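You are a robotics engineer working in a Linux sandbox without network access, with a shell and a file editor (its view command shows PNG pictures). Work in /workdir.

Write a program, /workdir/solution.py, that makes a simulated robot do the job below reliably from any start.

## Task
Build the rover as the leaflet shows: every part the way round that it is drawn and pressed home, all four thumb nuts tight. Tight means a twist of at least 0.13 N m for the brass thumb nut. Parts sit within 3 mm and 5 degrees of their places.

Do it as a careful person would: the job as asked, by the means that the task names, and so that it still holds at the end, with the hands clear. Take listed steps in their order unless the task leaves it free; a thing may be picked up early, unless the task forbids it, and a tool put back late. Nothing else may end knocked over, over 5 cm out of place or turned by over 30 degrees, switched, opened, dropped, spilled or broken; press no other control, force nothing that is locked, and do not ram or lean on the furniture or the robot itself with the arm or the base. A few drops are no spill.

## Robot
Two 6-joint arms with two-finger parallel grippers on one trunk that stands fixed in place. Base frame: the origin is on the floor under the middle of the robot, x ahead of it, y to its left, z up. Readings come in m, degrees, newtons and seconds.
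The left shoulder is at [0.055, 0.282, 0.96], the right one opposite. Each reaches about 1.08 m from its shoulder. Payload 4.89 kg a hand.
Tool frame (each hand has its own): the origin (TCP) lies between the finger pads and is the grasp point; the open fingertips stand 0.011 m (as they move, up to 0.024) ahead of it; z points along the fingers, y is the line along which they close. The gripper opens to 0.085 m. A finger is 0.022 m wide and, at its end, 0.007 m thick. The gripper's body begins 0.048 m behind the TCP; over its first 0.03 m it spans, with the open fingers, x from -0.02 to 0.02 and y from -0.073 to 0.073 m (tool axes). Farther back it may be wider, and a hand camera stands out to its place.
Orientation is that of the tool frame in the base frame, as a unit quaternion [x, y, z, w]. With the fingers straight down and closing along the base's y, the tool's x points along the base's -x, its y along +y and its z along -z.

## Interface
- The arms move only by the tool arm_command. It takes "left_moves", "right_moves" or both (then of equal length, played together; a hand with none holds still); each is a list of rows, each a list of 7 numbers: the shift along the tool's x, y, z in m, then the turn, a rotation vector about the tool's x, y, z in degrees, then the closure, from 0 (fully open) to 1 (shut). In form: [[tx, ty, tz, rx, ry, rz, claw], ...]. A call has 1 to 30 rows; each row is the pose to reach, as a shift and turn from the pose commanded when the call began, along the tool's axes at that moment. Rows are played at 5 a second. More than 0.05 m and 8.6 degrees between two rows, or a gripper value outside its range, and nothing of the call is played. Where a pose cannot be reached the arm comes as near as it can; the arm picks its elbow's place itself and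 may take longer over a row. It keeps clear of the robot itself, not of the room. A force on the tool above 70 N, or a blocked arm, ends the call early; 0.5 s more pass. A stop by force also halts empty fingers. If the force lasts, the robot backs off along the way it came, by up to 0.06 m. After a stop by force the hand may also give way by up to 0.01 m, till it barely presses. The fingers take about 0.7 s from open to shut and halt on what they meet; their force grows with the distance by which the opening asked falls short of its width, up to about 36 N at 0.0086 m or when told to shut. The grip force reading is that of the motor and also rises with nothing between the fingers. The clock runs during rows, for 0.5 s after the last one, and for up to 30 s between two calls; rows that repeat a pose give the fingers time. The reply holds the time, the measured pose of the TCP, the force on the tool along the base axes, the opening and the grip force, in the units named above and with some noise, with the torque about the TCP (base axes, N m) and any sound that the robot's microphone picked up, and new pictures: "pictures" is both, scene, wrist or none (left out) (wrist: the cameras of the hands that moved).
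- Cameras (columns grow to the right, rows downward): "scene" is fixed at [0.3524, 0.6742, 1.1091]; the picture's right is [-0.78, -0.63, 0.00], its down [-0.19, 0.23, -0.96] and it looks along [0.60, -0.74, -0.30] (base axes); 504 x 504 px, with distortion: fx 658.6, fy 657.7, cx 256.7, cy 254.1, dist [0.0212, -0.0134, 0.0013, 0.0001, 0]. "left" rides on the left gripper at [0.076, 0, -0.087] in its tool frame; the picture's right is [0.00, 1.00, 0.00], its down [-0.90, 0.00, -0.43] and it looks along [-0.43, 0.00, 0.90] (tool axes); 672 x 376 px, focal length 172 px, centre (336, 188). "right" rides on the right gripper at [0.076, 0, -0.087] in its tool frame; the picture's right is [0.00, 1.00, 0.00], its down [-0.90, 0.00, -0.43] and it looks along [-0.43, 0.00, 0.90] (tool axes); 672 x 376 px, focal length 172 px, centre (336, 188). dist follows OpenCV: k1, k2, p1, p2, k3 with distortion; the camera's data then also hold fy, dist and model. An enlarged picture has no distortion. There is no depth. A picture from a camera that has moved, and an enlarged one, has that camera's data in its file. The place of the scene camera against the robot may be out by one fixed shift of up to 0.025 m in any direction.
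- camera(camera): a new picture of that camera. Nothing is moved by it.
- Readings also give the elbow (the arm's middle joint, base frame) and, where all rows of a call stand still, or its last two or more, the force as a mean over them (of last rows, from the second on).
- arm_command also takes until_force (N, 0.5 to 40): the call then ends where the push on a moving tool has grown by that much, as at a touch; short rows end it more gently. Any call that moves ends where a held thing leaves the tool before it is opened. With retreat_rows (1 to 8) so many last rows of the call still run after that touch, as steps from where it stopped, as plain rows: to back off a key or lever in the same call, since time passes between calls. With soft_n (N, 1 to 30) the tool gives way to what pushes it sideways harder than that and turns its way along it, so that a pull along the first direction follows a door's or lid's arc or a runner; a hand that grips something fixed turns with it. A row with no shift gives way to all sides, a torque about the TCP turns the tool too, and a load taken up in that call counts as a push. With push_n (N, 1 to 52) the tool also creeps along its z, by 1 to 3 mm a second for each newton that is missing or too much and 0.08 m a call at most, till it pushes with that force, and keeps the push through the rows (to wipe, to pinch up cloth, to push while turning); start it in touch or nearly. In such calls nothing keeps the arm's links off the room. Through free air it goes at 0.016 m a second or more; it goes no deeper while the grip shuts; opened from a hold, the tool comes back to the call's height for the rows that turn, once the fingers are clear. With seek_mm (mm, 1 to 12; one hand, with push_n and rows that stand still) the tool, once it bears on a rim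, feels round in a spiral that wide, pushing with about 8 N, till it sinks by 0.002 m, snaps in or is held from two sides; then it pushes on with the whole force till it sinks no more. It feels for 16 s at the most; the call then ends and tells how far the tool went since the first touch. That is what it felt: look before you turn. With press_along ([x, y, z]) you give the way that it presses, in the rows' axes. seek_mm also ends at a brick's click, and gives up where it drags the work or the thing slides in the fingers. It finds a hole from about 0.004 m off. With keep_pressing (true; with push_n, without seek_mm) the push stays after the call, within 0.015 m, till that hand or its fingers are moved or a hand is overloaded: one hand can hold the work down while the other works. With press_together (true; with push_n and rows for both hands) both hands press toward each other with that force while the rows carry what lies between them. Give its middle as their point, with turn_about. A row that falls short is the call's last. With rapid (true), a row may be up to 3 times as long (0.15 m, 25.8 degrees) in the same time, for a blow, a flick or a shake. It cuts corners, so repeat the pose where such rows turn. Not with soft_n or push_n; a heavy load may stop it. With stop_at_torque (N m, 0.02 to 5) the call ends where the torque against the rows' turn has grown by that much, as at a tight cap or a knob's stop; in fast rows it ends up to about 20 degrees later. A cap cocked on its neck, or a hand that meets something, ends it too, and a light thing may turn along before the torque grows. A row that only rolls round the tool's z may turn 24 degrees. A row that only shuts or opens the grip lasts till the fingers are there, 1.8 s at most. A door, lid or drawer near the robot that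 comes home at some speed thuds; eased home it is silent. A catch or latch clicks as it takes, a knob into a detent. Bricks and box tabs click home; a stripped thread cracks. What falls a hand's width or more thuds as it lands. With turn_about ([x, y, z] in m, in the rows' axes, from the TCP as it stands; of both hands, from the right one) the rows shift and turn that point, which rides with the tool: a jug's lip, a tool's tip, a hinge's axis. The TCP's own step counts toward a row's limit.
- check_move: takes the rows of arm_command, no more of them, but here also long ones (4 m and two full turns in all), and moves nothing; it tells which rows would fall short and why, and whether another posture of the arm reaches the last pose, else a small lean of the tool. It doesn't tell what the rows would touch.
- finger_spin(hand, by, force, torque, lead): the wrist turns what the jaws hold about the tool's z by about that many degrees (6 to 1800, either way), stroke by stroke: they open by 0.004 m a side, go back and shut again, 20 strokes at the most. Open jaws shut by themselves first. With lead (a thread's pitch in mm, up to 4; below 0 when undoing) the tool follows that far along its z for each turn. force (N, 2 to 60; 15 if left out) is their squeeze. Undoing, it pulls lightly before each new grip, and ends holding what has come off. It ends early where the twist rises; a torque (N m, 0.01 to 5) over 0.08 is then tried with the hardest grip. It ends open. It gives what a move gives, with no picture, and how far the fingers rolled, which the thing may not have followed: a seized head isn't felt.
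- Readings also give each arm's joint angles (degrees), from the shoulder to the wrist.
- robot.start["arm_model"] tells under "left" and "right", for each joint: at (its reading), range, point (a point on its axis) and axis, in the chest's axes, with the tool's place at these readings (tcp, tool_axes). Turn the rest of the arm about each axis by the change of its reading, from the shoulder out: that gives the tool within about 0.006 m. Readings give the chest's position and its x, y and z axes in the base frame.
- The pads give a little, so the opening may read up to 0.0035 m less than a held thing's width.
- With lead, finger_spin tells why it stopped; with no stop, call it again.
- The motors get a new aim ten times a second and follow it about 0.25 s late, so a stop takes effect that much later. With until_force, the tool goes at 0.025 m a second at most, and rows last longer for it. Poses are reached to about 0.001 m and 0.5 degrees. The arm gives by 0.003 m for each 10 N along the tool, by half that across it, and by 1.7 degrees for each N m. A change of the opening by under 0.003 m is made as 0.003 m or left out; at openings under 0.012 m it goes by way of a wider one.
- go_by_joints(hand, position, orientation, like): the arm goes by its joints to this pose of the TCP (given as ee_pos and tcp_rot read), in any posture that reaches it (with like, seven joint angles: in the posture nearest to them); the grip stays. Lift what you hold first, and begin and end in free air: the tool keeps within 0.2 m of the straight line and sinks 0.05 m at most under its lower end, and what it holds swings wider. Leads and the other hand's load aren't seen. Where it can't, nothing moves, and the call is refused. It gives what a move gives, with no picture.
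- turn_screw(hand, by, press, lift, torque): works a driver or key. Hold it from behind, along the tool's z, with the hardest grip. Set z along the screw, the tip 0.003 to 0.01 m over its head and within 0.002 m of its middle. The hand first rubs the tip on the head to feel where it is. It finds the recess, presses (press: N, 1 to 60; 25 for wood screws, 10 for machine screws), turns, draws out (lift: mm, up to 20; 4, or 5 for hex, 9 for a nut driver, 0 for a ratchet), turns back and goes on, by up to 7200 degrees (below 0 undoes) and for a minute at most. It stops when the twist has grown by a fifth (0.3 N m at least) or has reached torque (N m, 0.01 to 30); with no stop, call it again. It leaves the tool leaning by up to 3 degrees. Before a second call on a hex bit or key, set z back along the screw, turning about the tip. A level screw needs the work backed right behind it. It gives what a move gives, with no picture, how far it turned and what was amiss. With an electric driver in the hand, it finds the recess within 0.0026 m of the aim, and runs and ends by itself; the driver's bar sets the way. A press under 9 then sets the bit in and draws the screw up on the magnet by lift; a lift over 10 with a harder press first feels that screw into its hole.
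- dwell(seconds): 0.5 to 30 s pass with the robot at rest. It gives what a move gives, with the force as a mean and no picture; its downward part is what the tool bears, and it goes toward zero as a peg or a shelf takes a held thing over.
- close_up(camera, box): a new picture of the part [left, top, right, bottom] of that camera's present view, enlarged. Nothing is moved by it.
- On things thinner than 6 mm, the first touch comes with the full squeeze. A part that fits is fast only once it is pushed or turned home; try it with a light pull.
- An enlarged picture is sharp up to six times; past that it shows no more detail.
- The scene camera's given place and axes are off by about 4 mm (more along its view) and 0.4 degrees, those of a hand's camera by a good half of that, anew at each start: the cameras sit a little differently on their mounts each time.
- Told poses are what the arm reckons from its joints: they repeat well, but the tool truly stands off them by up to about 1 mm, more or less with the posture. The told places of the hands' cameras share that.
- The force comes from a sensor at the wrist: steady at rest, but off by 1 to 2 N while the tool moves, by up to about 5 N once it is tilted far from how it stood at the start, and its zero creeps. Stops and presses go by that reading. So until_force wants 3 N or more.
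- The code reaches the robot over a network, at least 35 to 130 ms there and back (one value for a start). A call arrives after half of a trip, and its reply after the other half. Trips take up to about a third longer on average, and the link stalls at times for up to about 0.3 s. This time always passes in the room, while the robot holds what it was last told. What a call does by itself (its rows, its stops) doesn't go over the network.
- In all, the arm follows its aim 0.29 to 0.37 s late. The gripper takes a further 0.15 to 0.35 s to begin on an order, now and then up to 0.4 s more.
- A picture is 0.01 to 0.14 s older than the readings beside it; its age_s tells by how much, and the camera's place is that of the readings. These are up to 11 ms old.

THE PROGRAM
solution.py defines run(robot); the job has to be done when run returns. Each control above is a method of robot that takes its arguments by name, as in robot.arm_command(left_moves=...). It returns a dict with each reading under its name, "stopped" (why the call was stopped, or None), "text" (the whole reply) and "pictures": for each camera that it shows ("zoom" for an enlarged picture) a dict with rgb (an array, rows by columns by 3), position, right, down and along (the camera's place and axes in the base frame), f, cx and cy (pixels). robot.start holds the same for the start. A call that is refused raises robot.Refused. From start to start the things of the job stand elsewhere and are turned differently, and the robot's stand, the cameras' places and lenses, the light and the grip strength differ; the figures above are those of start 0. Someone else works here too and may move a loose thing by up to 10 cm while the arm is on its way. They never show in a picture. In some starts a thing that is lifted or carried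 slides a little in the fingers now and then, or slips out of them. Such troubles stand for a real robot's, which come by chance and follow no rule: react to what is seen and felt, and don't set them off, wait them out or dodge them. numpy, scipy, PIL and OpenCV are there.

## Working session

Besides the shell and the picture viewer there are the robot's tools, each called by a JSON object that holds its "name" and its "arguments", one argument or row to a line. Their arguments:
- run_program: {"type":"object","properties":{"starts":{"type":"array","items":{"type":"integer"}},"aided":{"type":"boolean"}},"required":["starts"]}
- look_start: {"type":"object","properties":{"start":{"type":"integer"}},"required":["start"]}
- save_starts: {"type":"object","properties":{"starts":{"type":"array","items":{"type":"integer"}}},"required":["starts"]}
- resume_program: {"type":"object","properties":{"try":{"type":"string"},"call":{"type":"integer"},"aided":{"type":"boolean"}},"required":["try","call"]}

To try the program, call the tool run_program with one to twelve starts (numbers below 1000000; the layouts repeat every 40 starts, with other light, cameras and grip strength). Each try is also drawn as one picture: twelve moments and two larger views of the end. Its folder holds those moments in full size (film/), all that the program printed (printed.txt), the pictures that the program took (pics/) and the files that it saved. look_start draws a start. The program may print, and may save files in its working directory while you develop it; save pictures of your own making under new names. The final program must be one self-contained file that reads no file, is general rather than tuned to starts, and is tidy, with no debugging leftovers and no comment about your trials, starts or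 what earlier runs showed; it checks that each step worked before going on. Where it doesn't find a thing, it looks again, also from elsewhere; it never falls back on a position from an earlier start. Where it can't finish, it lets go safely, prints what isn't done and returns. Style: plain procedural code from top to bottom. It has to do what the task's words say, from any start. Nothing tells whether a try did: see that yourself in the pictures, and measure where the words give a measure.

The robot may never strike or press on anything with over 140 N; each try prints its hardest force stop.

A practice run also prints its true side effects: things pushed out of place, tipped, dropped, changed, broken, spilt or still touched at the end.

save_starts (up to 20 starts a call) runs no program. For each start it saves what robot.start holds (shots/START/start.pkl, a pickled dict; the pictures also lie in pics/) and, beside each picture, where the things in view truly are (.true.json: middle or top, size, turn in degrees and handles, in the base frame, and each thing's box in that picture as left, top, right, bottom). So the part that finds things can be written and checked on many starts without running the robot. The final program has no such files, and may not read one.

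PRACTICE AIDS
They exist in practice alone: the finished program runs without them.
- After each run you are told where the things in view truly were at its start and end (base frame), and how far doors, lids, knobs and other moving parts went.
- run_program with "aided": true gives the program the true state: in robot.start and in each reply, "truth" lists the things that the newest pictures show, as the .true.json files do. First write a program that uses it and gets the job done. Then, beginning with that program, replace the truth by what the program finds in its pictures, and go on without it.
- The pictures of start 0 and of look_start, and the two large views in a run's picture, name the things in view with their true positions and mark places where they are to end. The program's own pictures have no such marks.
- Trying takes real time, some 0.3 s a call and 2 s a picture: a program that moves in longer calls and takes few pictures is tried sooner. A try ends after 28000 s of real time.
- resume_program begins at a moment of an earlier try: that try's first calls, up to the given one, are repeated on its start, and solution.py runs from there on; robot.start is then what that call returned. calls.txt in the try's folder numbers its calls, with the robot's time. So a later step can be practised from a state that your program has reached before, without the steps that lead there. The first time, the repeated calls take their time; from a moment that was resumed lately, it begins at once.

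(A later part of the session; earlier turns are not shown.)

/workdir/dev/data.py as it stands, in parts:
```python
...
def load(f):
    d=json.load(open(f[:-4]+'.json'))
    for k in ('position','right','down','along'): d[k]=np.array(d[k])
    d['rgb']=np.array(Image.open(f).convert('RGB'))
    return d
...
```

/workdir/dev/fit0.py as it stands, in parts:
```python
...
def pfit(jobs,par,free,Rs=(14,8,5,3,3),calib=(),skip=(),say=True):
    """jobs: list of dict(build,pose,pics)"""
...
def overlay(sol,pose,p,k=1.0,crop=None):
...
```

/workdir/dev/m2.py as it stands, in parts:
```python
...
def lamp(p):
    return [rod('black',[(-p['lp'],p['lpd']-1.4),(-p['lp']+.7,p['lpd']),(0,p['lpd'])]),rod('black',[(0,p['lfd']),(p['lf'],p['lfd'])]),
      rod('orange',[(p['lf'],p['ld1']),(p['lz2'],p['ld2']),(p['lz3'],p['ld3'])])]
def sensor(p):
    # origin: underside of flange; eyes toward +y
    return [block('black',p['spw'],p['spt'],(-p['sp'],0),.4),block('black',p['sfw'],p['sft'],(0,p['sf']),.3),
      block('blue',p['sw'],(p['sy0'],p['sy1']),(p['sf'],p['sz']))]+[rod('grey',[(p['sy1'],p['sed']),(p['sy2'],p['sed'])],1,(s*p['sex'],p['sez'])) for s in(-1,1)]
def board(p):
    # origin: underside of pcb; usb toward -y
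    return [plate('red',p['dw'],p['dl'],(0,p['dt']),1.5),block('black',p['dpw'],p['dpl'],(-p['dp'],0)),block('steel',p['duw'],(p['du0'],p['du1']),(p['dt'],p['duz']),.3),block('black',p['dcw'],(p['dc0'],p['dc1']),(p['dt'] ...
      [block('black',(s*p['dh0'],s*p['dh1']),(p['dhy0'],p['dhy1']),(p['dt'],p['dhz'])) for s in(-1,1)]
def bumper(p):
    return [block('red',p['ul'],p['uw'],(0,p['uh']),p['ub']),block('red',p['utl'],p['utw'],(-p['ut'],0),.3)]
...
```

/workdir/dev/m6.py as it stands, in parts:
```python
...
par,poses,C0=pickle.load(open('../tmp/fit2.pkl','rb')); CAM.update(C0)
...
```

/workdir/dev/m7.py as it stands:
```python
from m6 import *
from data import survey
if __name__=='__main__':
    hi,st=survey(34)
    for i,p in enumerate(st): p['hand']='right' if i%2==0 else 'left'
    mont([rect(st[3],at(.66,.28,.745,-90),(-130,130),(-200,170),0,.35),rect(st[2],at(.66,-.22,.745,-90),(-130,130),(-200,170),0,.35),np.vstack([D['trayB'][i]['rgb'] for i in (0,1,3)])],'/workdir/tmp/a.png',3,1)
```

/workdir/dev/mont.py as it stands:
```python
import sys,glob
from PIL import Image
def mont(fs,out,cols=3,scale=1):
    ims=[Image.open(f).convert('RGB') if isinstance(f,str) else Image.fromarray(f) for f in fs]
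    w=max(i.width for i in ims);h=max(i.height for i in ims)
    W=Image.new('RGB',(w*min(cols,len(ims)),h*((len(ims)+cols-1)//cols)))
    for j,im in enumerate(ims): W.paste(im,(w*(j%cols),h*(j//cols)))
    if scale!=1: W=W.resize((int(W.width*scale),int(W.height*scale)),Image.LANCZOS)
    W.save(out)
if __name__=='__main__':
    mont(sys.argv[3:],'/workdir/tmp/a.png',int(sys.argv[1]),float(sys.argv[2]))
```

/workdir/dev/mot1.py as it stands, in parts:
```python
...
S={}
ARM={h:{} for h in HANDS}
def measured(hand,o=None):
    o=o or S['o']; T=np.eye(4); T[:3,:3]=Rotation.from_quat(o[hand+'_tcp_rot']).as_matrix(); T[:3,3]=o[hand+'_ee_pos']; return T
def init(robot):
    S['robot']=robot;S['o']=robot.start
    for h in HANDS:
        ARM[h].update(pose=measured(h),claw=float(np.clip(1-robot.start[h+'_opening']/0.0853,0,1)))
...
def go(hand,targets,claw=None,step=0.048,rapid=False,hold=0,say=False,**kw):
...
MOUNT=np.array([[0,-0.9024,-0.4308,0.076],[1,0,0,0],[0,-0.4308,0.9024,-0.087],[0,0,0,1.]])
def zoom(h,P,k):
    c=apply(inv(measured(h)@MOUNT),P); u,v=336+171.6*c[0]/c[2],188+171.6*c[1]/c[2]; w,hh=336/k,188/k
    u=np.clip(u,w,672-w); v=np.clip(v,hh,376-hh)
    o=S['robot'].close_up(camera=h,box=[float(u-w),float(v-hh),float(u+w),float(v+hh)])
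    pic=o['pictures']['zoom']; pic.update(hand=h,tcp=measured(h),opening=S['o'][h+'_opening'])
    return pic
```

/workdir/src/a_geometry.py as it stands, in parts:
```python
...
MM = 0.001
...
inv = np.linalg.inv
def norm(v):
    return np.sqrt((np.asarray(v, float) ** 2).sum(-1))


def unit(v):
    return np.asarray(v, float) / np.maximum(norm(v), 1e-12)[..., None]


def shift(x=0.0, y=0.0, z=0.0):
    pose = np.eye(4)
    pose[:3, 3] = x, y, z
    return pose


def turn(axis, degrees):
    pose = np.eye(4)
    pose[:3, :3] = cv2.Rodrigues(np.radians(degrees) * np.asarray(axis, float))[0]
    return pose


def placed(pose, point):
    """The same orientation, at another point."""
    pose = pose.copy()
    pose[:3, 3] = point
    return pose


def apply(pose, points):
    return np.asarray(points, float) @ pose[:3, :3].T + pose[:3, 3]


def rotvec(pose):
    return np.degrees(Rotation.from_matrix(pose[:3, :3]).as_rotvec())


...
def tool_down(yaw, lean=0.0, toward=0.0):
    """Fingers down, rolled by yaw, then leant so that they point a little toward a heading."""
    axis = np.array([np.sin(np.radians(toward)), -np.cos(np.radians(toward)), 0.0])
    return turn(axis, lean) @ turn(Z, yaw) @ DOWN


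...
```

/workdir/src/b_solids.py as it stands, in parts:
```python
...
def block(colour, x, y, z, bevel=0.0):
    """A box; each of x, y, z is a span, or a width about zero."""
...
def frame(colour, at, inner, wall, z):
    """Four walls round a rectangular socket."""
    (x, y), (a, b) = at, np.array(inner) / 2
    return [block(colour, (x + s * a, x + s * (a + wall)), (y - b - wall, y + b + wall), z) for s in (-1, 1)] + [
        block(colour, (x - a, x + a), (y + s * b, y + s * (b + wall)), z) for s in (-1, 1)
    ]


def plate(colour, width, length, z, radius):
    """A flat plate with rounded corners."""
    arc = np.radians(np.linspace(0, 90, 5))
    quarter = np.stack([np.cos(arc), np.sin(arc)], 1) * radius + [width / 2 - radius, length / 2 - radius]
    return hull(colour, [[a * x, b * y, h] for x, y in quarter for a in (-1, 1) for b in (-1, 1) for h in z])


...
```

View /workdir/tmp/a.png

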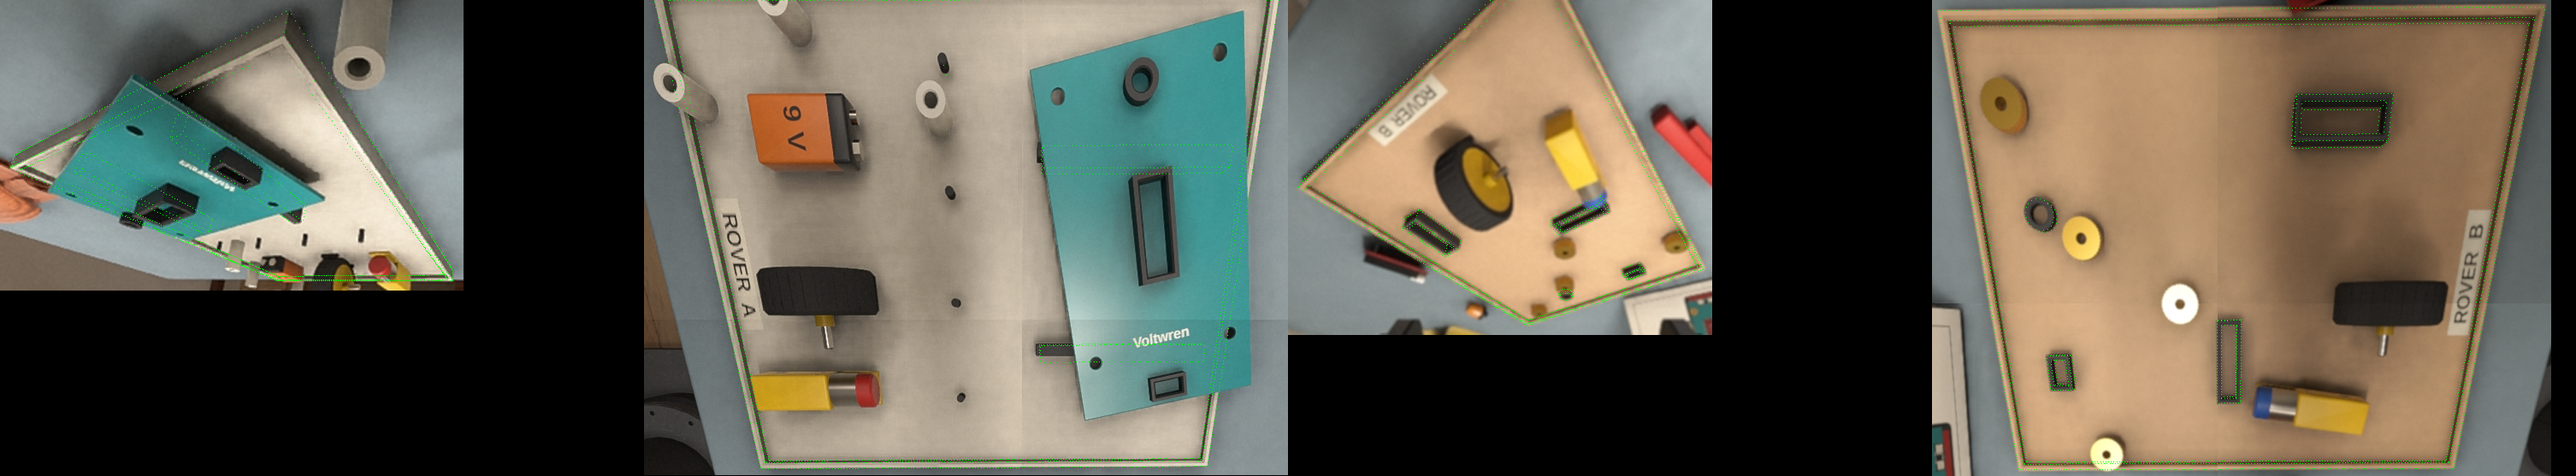

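```bash
cd /workdir
cat > dev/exp0.py <<'E'

def at(x,y,z,yaw=0,rx=0,ry=0): return shift(x,y,z)@turn(Z,yaw)@turn(X,rx)@turn(Y,ry)
def tipz(w): return (-33+np.sqrt(57.5**2-(w/2-5.7)**2)-0.6)*MM
def claw_for(w): return float(np.interp(w,[0,13.2,25.2,43.2,60,85.2],[1,.85,.7,.5,.3,0]))
def grasp(tip,closing,approach,w):
    T=np.eye(4); z=unit(approach); y=unit(closing); T[:3,:3]=np.stack([np.cross(y,z),y,z],1); T[:3,3]=np.array(tip)*MM-tipz(w)*z; return T
def up(T,h): return shift(0,0,h)@T
LOG=[]
def keep(name,pic): pic['name']=name; LOG.append(pic); pickle.dump(LOG,open('log.pkl','wb'))
def tell(tag,h,o,ref=None):
    m=measured(h,o); s=''
    if ref is not None: s='rel %s %s'%(np.round((m-ref)[:3,3]*1e3,1),np.round(rotvec(m@inv(ref)),1))
    extra=[l for l in o['text'].split('\n') if not l.startswith(('t:','left_','right_','chest'))]
    print('%s t=%.1f'%(tag,o['t']),s,'F',o[h+'_wrist_force'],'T',o[h+'_torque'],'o',o[h+'_opening'],o[h+'_gripper_force'],o['stopped'] or '',' | '.join(extra))
def raw(h,rows,tag='',ref=None,**kw):
    rows=[[float(v) for v in r]+([ARM[h]['claw']] if len(r)==6 else []) for r in rows]
    o=S['o']=S['robot'].arm_command(**{h+'_moves':rows},pictures='none',**kw); ARM[h]['claw']=rows[-1][6]
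    ARM[h]['pose']=measured(h); tell(tag,h,o,ref); return o
def settle(h,T,n=2):
    go(h,T,step=0.02)
    for _ in range(n):
        m=measured(h)
        if norm((m-T)[:3,3])<0.00015 and norm(rotvec(inv(m)@T))<0.15: break
        go(h,ARM[h]['pose']@inv(m)@T)
def grip(h,claw): return go(h,ARM[h]['pose'],claw=claw)
def travel(h,T,z=0.92,claw=None):
    a=ARM[h]['pose']; go(h,[placed(a,[*a[:2,3],max(z,a[2,3])]),placed(T,[*T[:2,3],max(z,T[2,3])]),T],claw=claw,step=0.03)
def view(h,P,az,el,dist):
    d=-np.array([np.cos(np.radians(el))*np.cos(np.radians(az)),np.cos(np.radians(el))*np.sin(np.radians(az)),np.sin(np.radians(el))])
    a=np.array([np.cos(np.radians(az)),np.sin(np.radians(az)),0]); r=np.cross(Z,a)*-1
    C=np.eye(4); C[:3,:3]=np.stack([r,np.cross(d,r),d],1); C[:3,3]=P-d*dist
    return C@turn(X,-14)@inv(MOUNT)
CH=at(.6505,.0402,.74,85.44)
E
cat > dev/e1.py <<'E'
def run(robot):
    init(robot); h='left'
    for name,pt,yaws in (('rear',(0,-26,20),(0,90)),('front',(0,70,20),(0,90))):
      for yaw in yaws:
        P=apply(CH,np.array(pt)*MM); T=tool_down(-yaw,0); T=placed(T,P+[0,0,.075]-T[:3,0]*.05); travel(h,T,.84)
        for q in ([(x,y,20) for x in(-42,0,42) for y in(-55,0)] if name=='rear' else [(-15,77,20),(15,77,20),(37,42,50),(-37,42,50)]):
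            keep('ch',zoom(h,apply(CH,np.array(q)*MM),4))
    for name,pose,goal,g,w in (('battery',at(.5422,.3599,.745,90.64),CH@shift(0,-.027,.017),grasp((0,0,7),X,-Z,26),26),('motor',at(.5284,.2419,.745,90.74),CH@shift(.042,-.026,.017),grasp((0,8,7),X,-Z,19),19)):
        if (pose@g)[0,0]>0: g=g@turn(Z,180)
        travel(h,up(pose@g,.05),claw=claw_for(w+10)); settle(h,pose@g); tell('at',h,S['o'],pose@g)
        tell('shut',h,grip(h,1.0),pose@g)
        travel(h,up(goal@g,.012)); settle(h,up(goal@g,.008)); tell('hover',h,S['o'],goal@g)
        keep(name+'hover',zoom(h,apply(goal,[0,0,.008]),2.5))
        for k in range(10):
            o=go(h,up(ARM[h]['pose'],-.0012),hold=2); tell('down%d'%k,h,o,goal@g)
            if o[h+'_wrist_force'][2]>25: break
        raw(h,[[0]*6]*8,'push',goal@g,push_n=30)
        raw(h,[[0]*6]*3,'still',goal@g)
        keep(name+'in',zoom(h,apply(goal,[0,0,.008]),2.5))
        for k in range(4): raw(h,[[0,0,-.001,0,0,0]]*3,'pull',goal@g)
        raw(h,[[0]*6]*8,'push',goal@g,push_n=30)
        raw(h,[[0]*6+[claw_for(w+6)]],'open',goal@g)
        go(h,up(ARM[h]['pose'],.04)); keep(name+'out',zoom(h,apply(goal,[0,0,.008]),2.5))
E
cat src/a_geometry.py dev/mot1.py dev/exp0.py dev/e1.py > solution.py
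```

```text
(no output)
```

{"name": "run_program", "arguments": {
  "starts": [34]
}}

```text
start 34: the program ran to its end; ended at 110 s after 86 calls; force stops 0; side effects: none; picture: runs/013_start34/film.png
truly, at the start (base frame, m): rover chassis middle [0.649, 0.04, 0.767], turned -95.0 degrees; orange nine volt battery middle [0.543, 0.36, 0.753], turned -89.0 degrees; white spacer middle [0.758, 0.173, 0.754], turned -2.0 degrees; white spacer middle [0.541, 0.401, 0.759], turned 148.0 degrees; white spacer middle [0.604, 0.367, 0.759], turned -52.0 degrees; white spacer middle [0.49, 0.372, 0.759], turned 84.0 degrees; teal deck middle [0.712, 0.314, 0.764], turned 12.0 degrees; red-ended gear motor middle [0.529, 0.242, 0.756], turned -89.0 degrees; rover wheel middle [0.543, 0.283, 0.773], turned -91.0 degrees; blue-ended gear motor middle [0.592, -0.159, 0.756], turned -98.0 degrees; rover wheel middle [0.557, -0.208, 0.773], turned -92.0 degrees; red bumper middle [0.633, -0.09, 0.747], turned 15.0 degrees; brass thumb nut middle [0.716, -0.131, 0.751], turned -70.0 degrees; brass thumb nut middle [0.667, -0.216, 0.75], turned -62.0 degrees; brass thumb nut middle [0.718, -0.248, 0.75], turned 65.0 degrees; brass thumb nut middle [0.75, -0.304, 0.75], turned 171.0 degrees
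truly, at the end (base frame, m): rover chassis middle [0.651, 0.04, 0.767], turned -95.0 degrees; orange nine volt battery middle [0.68, 0.038, 0.766], turned -95.0 degrees; white spacer middle [0.758, 0.173, 0.754], turned -2.0 degrees; white spacer middle [0.541, 0.401, 0.759], turned 148.0 degrees; white spacer middle [0.605, 0.367, 0.759], turned -52.0 degrees; white spacer middle [0.49, 0.372, 0.759], turned 84.0 degrees; teal deck middle [0.712, 0.314, 0.764], turned 12.0 degrees; red-ended gear motor middle [0.68, 0.079, 0.768], turned -95.0 degrees; rover wheel middle [0.544, 0.283, 0.773], turned -179.0 degrees; blue-ended gear motor middle [0.592, -0.159, 0.756], turned -98.0 degrees; rover wheel middle [0.557, -0.208, 0.773], turned -92.0 degrees; red bumper middle [0.633, -0.09, 0.747], turned 15.0 degrees; brass thumb nut middle [0.716, -0.131, 0.751], turned -70.0 degrees; brass thumb nut middle [0.667, -0.216, 0.75], turned -62.0 degrees; brass thumb nut middle [0.718, -0.248, 0.75], turned 65.0 degrees; brass thumb nut middle [0.75, -0.304, 0.75], turned 171.0 degrees
.9, -2.3] T [0.2, 0.04, -0.02] o 0.0188 34.4  left joints allow a turn about the tool's z of: [180.0, -160.0]
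down4 t=87.8 rel [-0.3  0.1  2.3] [-0.4 -0.2 -0. ] F [0.8, -1.2, -2.3] T [0.26, 0.08, -0.01] o 0.0188 33.6  left joints allow a turn about the tool's z of: [180.0, -160.0]
down5 t=89.2 rel [-0.2  0.4  0.7] [-0.5 -0.2 -0. ] F [1.2, -1.0, -1.8] T [0.2, 0.19, -0.01] o 0.0188 34.1  left joints allow a turn about the tool's z of: [180.0, -160.0]
down6 t=90.6 rel [-0.7 -0.1  0.5] [-0.5 -0.1 -0. ] F [1.1, -1.8, -0.2] T [0.25, 0.32, 0.02] o 0.0188 33.9  left joints allow a turn about the tool's z of: [180.0, -160.0]
down7 t=91.9 rel [-0.5 -0.1  0.2] [-0.3  0.1 -0. ] F [2.0, -2.0, 2.6] T [0.3, 0.46, 0.01] o 0.0188 33.8  left joints allow a turn about the tool's z of: [180.0, -160.0]
down8 t=93.3 rel [-0.6 -0.   0.3] [-0.3  0.1 -0. ] F [1.1, -1.2, 5.5] T [0.26, 0.48, 0.01] o 0.0188 33.4  left joints allow a turn about the tool's z of: [180.0, -160.0]
down9 t=94.6 rel [-0.6 -0.   0.3] [-0.3  0.1 -0. ] F [1.3, -1.4, 7.1] T [0.28, 0.51, 0.0] o 0.0188 34.2  left joints allow a turn about the tool's z of: [180.0, -160.0]
push t=97.0 rel [-0.5 -0.   0.3] [-0.5 -0.1 -0. ] F [-5.5, 1.6, 30.7] T [0.34, 0.61, -0.01] o 0.0188 33.5  left joints allow a turn about the tool's z of: [180.0, -160.0]
still t=98.3 rel [-0.4 -0.   0.3] [-0.5 -0.1 -0. ] F [-5.3, 1.9, 30.6] T [0.27, 0.59, -0.01] o 0.0188 33.3  left joints allow a turn about the tool's z of: [180.0, -160.0]
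pull t=99.8 rel [-0.3 -0.   0.2] [-0.5 -0.1 -0. ] F [-5.7, 2.2, 29.6] T [0.26, 0.61, -0.02] o 0.0188 33.6  left joints allow a turn about the tool's z of: [180.0, -160.0]
pull t=101.2 rel [-0.3 -0.1  0.2] [-0.5 -0.1 -0. ] F [-6.2, 1.7, 28.1] T [0.3, 0.42, 0.0] o 0.0188 33.4  left joints allow a turn about the tool's z of: [180.0, -160.0]
pull t=102.5 rel [-0.2 -0.1  0.2] [-0.5 -0.2 -0. ] F [-5.6, 1.1, 26.0] T [0.36, 0.4, -0.01] o 0.0188 34.1  left joints allow a turn about the tool's z of: [180.0, -160.0]
pull t=103.9 rel [-0.1 -0.1  0.2] [-0.5 -0.2 -0. ] F [-2.0, 0.4, 21.7] T [0.29, 0.59, -0.05] o 0.0188 33.8  left joints allow a turn about the tool's z of: [180.0, -160.0]
push t=106.2 rel [ 0.2 -0.6 -0.2] [-0.5 -0.2 -0. ] F [-5.0, 1.6, 29.7] T [0.29, 0.58, -0.05] o 0.0188 33.4  left joints allow a turn about the tool's z of: [180.0, -160.0]
open t=108.2 rel [ 0.2 -0.5 -0.2] [-0.4 -0.2 -0. ] F [1.2, -1.3, 0.1] T [0.19, 0.18, -0.02] o 0.0252 0.2  left joints allow a turn about the tool's z of: [180.0, -160.0]
```

```bash
cd /workdir; sed 's/left joints allow.*//' runs/013_start34/printed.txt | head -28; python - <<'E'
import pickle,sys
sys.path.insert(0,'dev')
from mont import mont
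L=pickle.load(open('runs/013_start34/log.pkl','rb'))
print([p['name'] for p in L])
mont([L[i]['rgb'] for i in (2,4,12,14,18,19,20,21,22,23,24,25)],'tmp/a.png',4,.8)
E
```

```text
at t=25.0 rel [-0.4  0.1 -0.6] [ 0.1  0.  -0.1] F [0.4, -0.8, 0.0] T [0.11, 0.05, -0.01] o 0.036 0.2  
shut t=26.6 rel [-0.3  0.1 -0.5] [0.1 0.  0.4] F [0.5, -0.8, 0.4] T [0.14, 0.04, -0.01] o 0.0264 33.6  
hover t=34.6 rel [1.  0.5 7.5] [-0.2  0.2  0.3] F [0.6, -0.6, -0.5] T [0.1, 0.07, -0.01] o 0.0264 33.4  
down0 t=36.1 rel [0.9 0.3 6.5] [-0.2  0.2  0.3] F [0.1, -0.4, -1.0] T [0.07, 0.0, -0.02] o 0.0264 33.8  
down1 t=37.4 rel [0.8 0.4 5.1] [-0.2  0.2  0.3] F [0.9, -0.7, -0.3] T [0.13, 0.11, -0.02] o 0.0264 34.2  
down2 t=38.8 rel [0.9 0.4 4.1] [-0.2  0.2  0.3] F [1.1, -0.6, -0.1] T [0.1, 0.13, -0.02] o 0.0264 33.8  
down3 t=40.2 rel [0.8 0.4 3.1] [-0.2  0.2  0.3] F [1.7, -0.9, -0.3] T [0.13, 0.23, -0.02] o 0.0264 34.0  
down4 t=41.5 rel [0.7 0.4 1.9] [-0.2  0.2  0.3] F [0.6, -1.0, 0.1] T [0.13, 0.08, -0.01] o 0.0264 33.9  
down5 t=42.9 rel [1.  0.6 1.3] [-0.3  0.1  0.3] F [0.9, -1.0, 2.0] T [0.13, 0.08, 0.0] o 0.0264 33.8  
down6 t=44.2 rel [1.  0.6 1.3] [-0.3  0.   0.3] F [0.7, -0.6, 3.5] T [0.09, 0.07, 0.01] o 0.0264 33.4  
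down7 t=45.6 rel [1.1 0.5 1.2] [-0.3 -0.1  0.3] F [-0.3, -0.4, 5.5] T [0.08, -0.01, 0.0] o 0.0264 34.0  
down8 t=46.9 rel [1.1 0.4 1.1] [-0.1 -0.2  0.4] F [-1.8, 0.3, 9.5] T [0.05, -0.01, -0.01] o 0.0264 33.7  
down9 t=48.3 rel [1.2 0.2 1.1] [-0.1 -0.3  0.4] F [-2.6, 0.4, 12.0] T [0.11, -0.06, 0.0] o 0.0264 34.1  
push t=50.7 rel [ 1.5 -0.3 -0.7] [-0.1 -0.2  0.4] F [-5.0, 1.7, 29.7] T [0.09, 0.25, -0.03] o 0.026 33.9  
still t=52.0 rel [ 1.5 -0.4 -0.8] [-0.1 -0.2  0.4] F [-5.4, 1.3, 29.7] T [0.11, 0.18, -0.02] o 0.026 33.2  
pull t=53.5 rel [ 1.6 -0.5 -0.7] [-0.1 -0.2  0.4] F [-4.8, 1.6, 27.8] T [0.08, 0.19, -0.04] o 0.026 34.2  
pull t=54.9 rel [ 1.6 -0.5 -0.7] [-0.1 -0.2  0.3] F [-4.0, 1.3, 25.7] T [0.08, 0.22, -0.05] o 0.026 34.0  
pull t=56.2 rel [ 1.6 -0.5 -0.7] [-0.1 -0.2  0.3] F [-3.4, 0.6, 23.7] T [0.13, 0.2, -0.05] o 0.026 33.6  
pull t=57.6 rel [ 1.6 -0.5 -0.7] [-0.1 -0.2  0.3] F [-2.7, 0.7, 21.6] T [0.08, 0.2, -0.04] o 0.026 33.1  
push t=59.9 rel [ 1.7 -0.6 -0.8] [-0.1 -0.2  0.3] F [-5.5, 1.8, 30.1] T [0.1, 0.21, -0.06] o 0.026 33.7  
open t=62.6 rel [ 1.6 -0.5 -0.5] [-0.1 -0.1  0.3] F [0.6, -0.2, 0.3] T [0.04, 0.08, 0.0] o 0.032 0.1  
at t=71.2 rel [-0.6  0.   0. ] [ 0.1  0.  -0.2] F [-9.4, -4.0, 30.4] T [1.56, -0.44, 0.39] o 0.0296 1.9  
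shut t=72.8 rel [-0.5  0.   0.4] [ 0.  -0.1 -0.1] F [-10.1, -4.0, 30.5] T [1.46, -0.5, 0.32] o 0.0188 34.0  
hover t=80.9 rel [-0.3 -0.1  8.5] [-0.4 -0.2 -0. ] F [-0.3, -0.7, -2.7] T [0.18, -0.06, -0.03] o 0.0188 33.8  
down0 t=82.4 rel [-0.2 -0.   7. ] [-0.4 -0.2 -0. ] F [0.0, -1.3, -2.1] T [0.26, -0.01, -0.03] o 0.0188 34.1  
down1 t=83.8 rel [-0.5 -0.   5.4] [-0.4 -0.2 -0. ] F [0.6, -1.0, -2.4] T [0.23, 0.05, -0.02] o 0.0188 33.5  
down2 t=85.1 rel [-0.4 -0.   4.4] [-0.4 -0.2 -0. ] F [0.1, -1.0, -2.9] T [0.22, -0.02, 0.0] o 0.0188 33.6  
down3 t=86.5 rel [-0.3  0.2  3.1] [-0.4 -0.2 -0. ] F [0.6, -0.9, -2.3] T [0.2, 0.04, -0.02] o 0.0188 34.4  
['ch', 'ch', 'ch', 'ch', 'ch', 'ch', 'ch', 'ch', 'ch', 'ch', 'ch', 'ch', 'ch', 'ch', 'ch', 'ch', 'ch', 'ch', 'ch', 'ch', 'batteryhover', 'batteryin', 'batteryout', 'motorhover', 'motorin', 'motorout']
```

View /workdir/tmp/a.png

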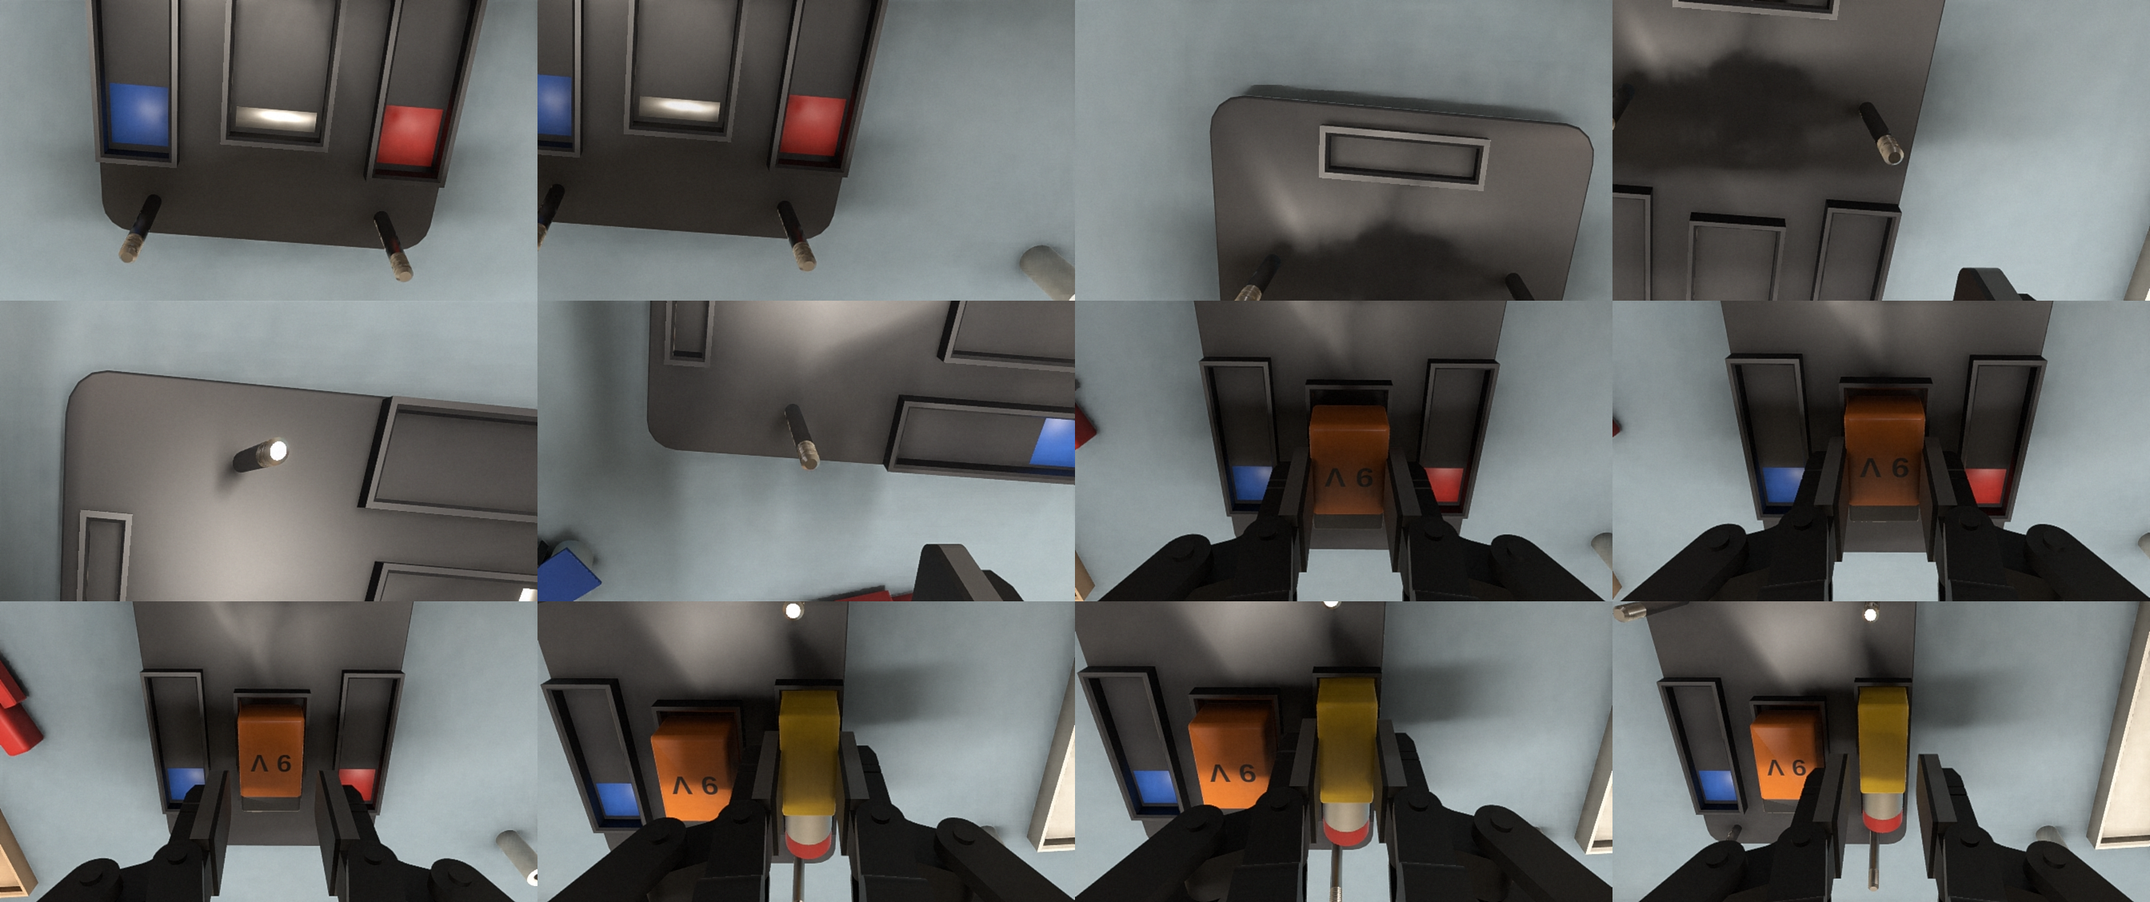

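```bash
cd /workdir/dev; cat > m9.py <<'E'
from m7 import *
Lg=pickle.load(open('../runs/013_start34/log.pkl','rb'))
def chassis(p):
    z=p['cz']; s=[plate('black',p['cw'],p['cl'],(z-p['ct'],z),p['cr'])]
    for k in(-1,1):
        s+=frame('dark',(k*p['cmx'],p['cmy']),(p['cmw'],p['cml']),p['cwall'],(z,p['cmz']))
        s.append(block('red' if k>0 else 'blue',(k*p['cmx']-p['cpw']/2,k*p['cmx']+p['cpw']/2),(p['cp0'],p['cp1']),(z,z+.3)))
        for y in (p['cy0'],p['cy1']): s+=[rod('steel',[(z,p['cpd']),(45,p['cpd'])],2,(k*p['cpx'],y),12),rod('steel',[(45,p['cpe']),(p['cpz']-.7,p['cpe']),(p['cpz'],p['cpe']-1.4)],2,(k*p['cpx'],y),12)]
    s+=frame('dark',(0,p['cby']),(p['cbw'],p['cbl']),p['cbwall'],(z,p['cbz']))+frame('dark',(0,p['cuy']),(p['cuw'],p['cul']),p['cuwall'],(z,p['cuz']))
    s.append(block('white',p['csw'],(p['cs0'],p['cs1']),(z,z+.3)))
    return s
par.update(cwall=2,cbwall=2,cmw=20.4,cml=67.4,cmy=-26,cbw=27.4,cbl=49.6,cby=-27,cuw=41,cul=9,cuwall=2.4,cpe=4.5,csw=23,cs0=-47,cs1=-40)
j=dict(build=chassis,pose=at(.6505,.0402,.74,85.44),pics=Lg[:20])
pfit([j],par,[],Rs=(8,5,4))
pfit([j],par,[k for k in par if k[0]=='c' and k not in('cz',)],Rs=(5,4,3,3,2,2))
mont([overlay(chassis(par),j['pose'],Lg[i],1.5) for i in (2,12,18,8)],'/workdir/tmp/a.png',2,1)
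E
python m9.py
```

```text
med|r| 0.99 in1px 0.50 
 pose [649.9  40.5 739.3] [85.31  0.6  -1.18]
med|r| 0.44 in1px 0.71 ct=0.89(0.48) cw=107.13(0.04) cl=174.58(0.04) cr=9.17(0.11) cmx=41.59(0.01) cmy=-26.57(0.03) cmw=21.19(0.01) cml=67.72(0.03) cwall=1.59(0.01) cmz=21.00(0.04) cpw=18.00(0.04) cp0=-58.66(0.04) cp1=-38.95(0.03) cy0=-76.00(0.05) cy1=41.81(0.05) cpd=4.60(0.04) cpz=52.90(0.17) cpx=36.40(0.03) cby=-27.96(0.03) cbw=27.59(0.02) cbl=48.70(0.03) cbz=17.22(0.07) cuy=76.02(0.03) cuw=41.12(0.05) cul=8.42(0.03) cuwall=2.50(0.02) cuz=23.68(0.08) cbwall=2.36(0.02) cpe=4.35(0.09) csw=23.44(0.11) cs0=-47.50(0.06) cs1=-40.43(0.14)
 pose [649.1  40.7 740.7] [85.51  0.   -1.32]
```

View /workdir/tmp/a.png

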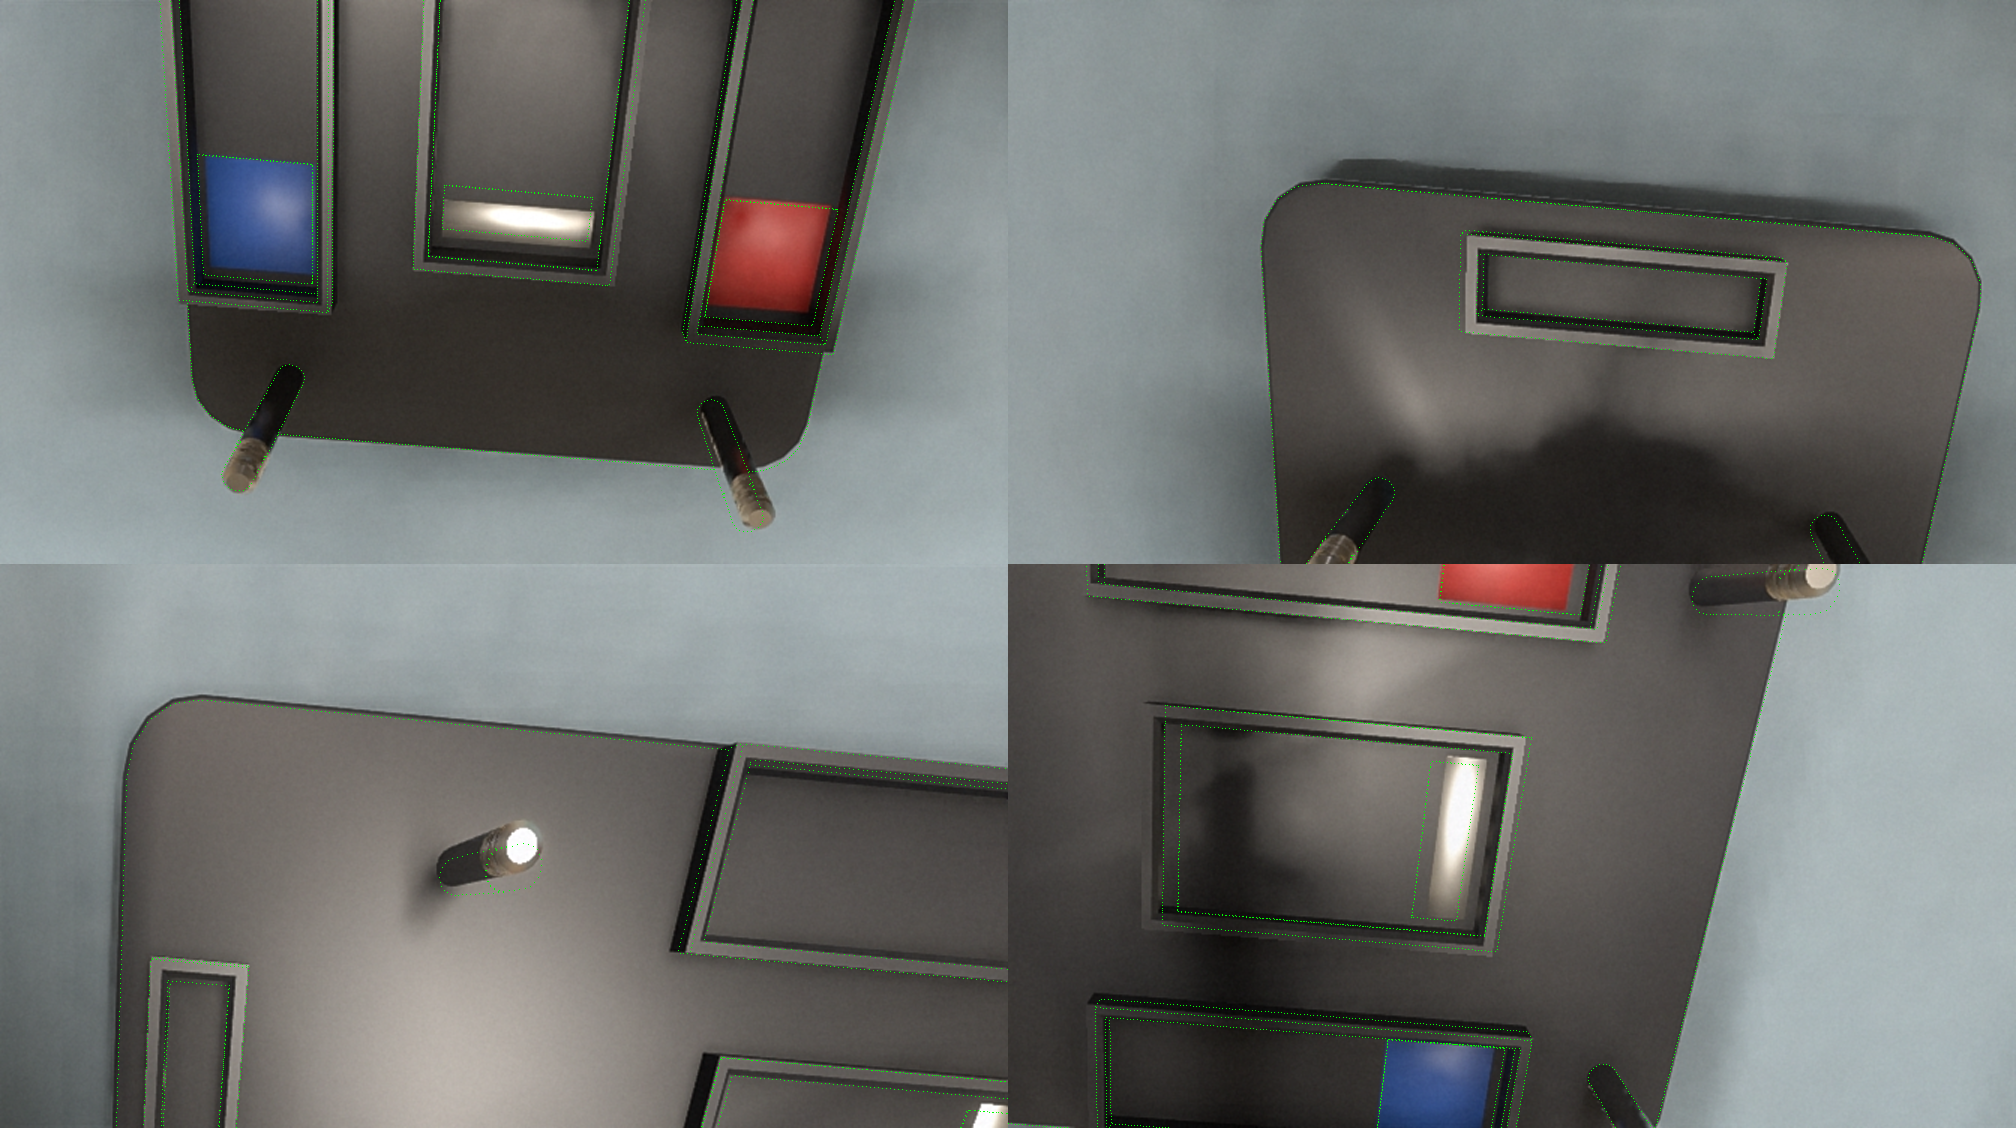

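```bash
cd /workdir/dev; python - <<'E'
s=open('m9.py').read()
s=s[:s.index("par.update")]+'''
par.update(cw=108,cl=176,cr=10,ct=4,cmx=42,cwall=2,cbwall=2,cmw=20.6,cml=67.6,cmy=-26,cbw=27.6,cbl=50,cby=-26,cuw=41,cul=9,cuwall=2.4,cpe=5,cpd=4.4,csw=23,cs0=-49,cs1=-42,cmz=22,cbz=22,cuz=23,cuy=77,cy0=-76,cy1=42,cpx=37,cpz=54,cp0=-57,cp1=-39)
js=[dict(build=chassis,pose=at(.6505,.0402,.74,85.44),pics=Lg[a:b],prior=[100,100,2e4,3e4,3e4,10]) for a,b in((0,6),(6,12),(12,16),(16,20))]
js.append(dict(js[0],pics=D['chassis']))
if __name__=='__main__':
  pfit(js,par,[],Rs=(8,5,4))
  pfit(js,par,[k for k in par if k[0]=='c' and k not in('cz','cw','cl','ct')],Rs=(4,4,3,3,2,2))
  mont([overlay(chassis(par),js[k]['pose'],Lg[i],1.3) for k,i in ((0,2),(2,12),(3,18),(1,8))],'/workdir/tmp/a.png',2,1)
'''
open('m9.py','w').write(s)
E
python m9.py
```

```text
med|r| 0.79 in1px 0.58 
 pose [650.3  40.3 739.1] [85.51  0.    0.  ]
 pose [650.3  39.9 740.7] [85.34 -0.    0.  ]
 pose [649.9  40.5 739.6] [85.41 -0.   -0.  ]
 pose [649.8  40.  740. ] [85.17 -0.   -0.  ]
 pose [650.7  40.2 739.9] [85.47  0.    0.  ]
med|r| 0.51 in1px 0.69 cr=10.39(0.12) cmx=41.90(0.01) cmy=-26.36(0.03) cmw=20.97(0.02) cml=68.20(0.03) cwall=1.59(0.01) cmz=21.58(0.04) cpw=16.97(0.04) cp0=-58.18(0.04) cp1=-38.86(0.06) cy0=-76.48(0.06) cy1=41.93(0.04) cpd=4.15(0.05) cpz=53.47(0.11) cpx=37.12(0.03) cby=-26.71(0.04) cbw=27.42(0.02) cbl=49.71(0.04) cbz=21.75(0.06) cuy=76.51(0.02) cuw=40.66(0.05) cul=8.48(0.03) cuwall=2.58(0.02) cuz=22.89(0.07) cbwall=2.54(0.02) cpe=4.79(0.07) csw=24.21(0.08) cs0=-49.64(0.04) cs1=-42.02(0.04)
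 pose [650.2  40.5 739.5] [85.53  0.    0.  ]
 pose [649.8  39.7 740.4] [85.53 -0.   -0.  ]
 pose [649.8  40.7 739.5] [85.51  0.   -0.  ]
 pose [649.5  40.  739.9] [85.14 -0.   -0.  ]
 pose [650.4  40.1 740.1] [85.52  0.    0.  ]
```

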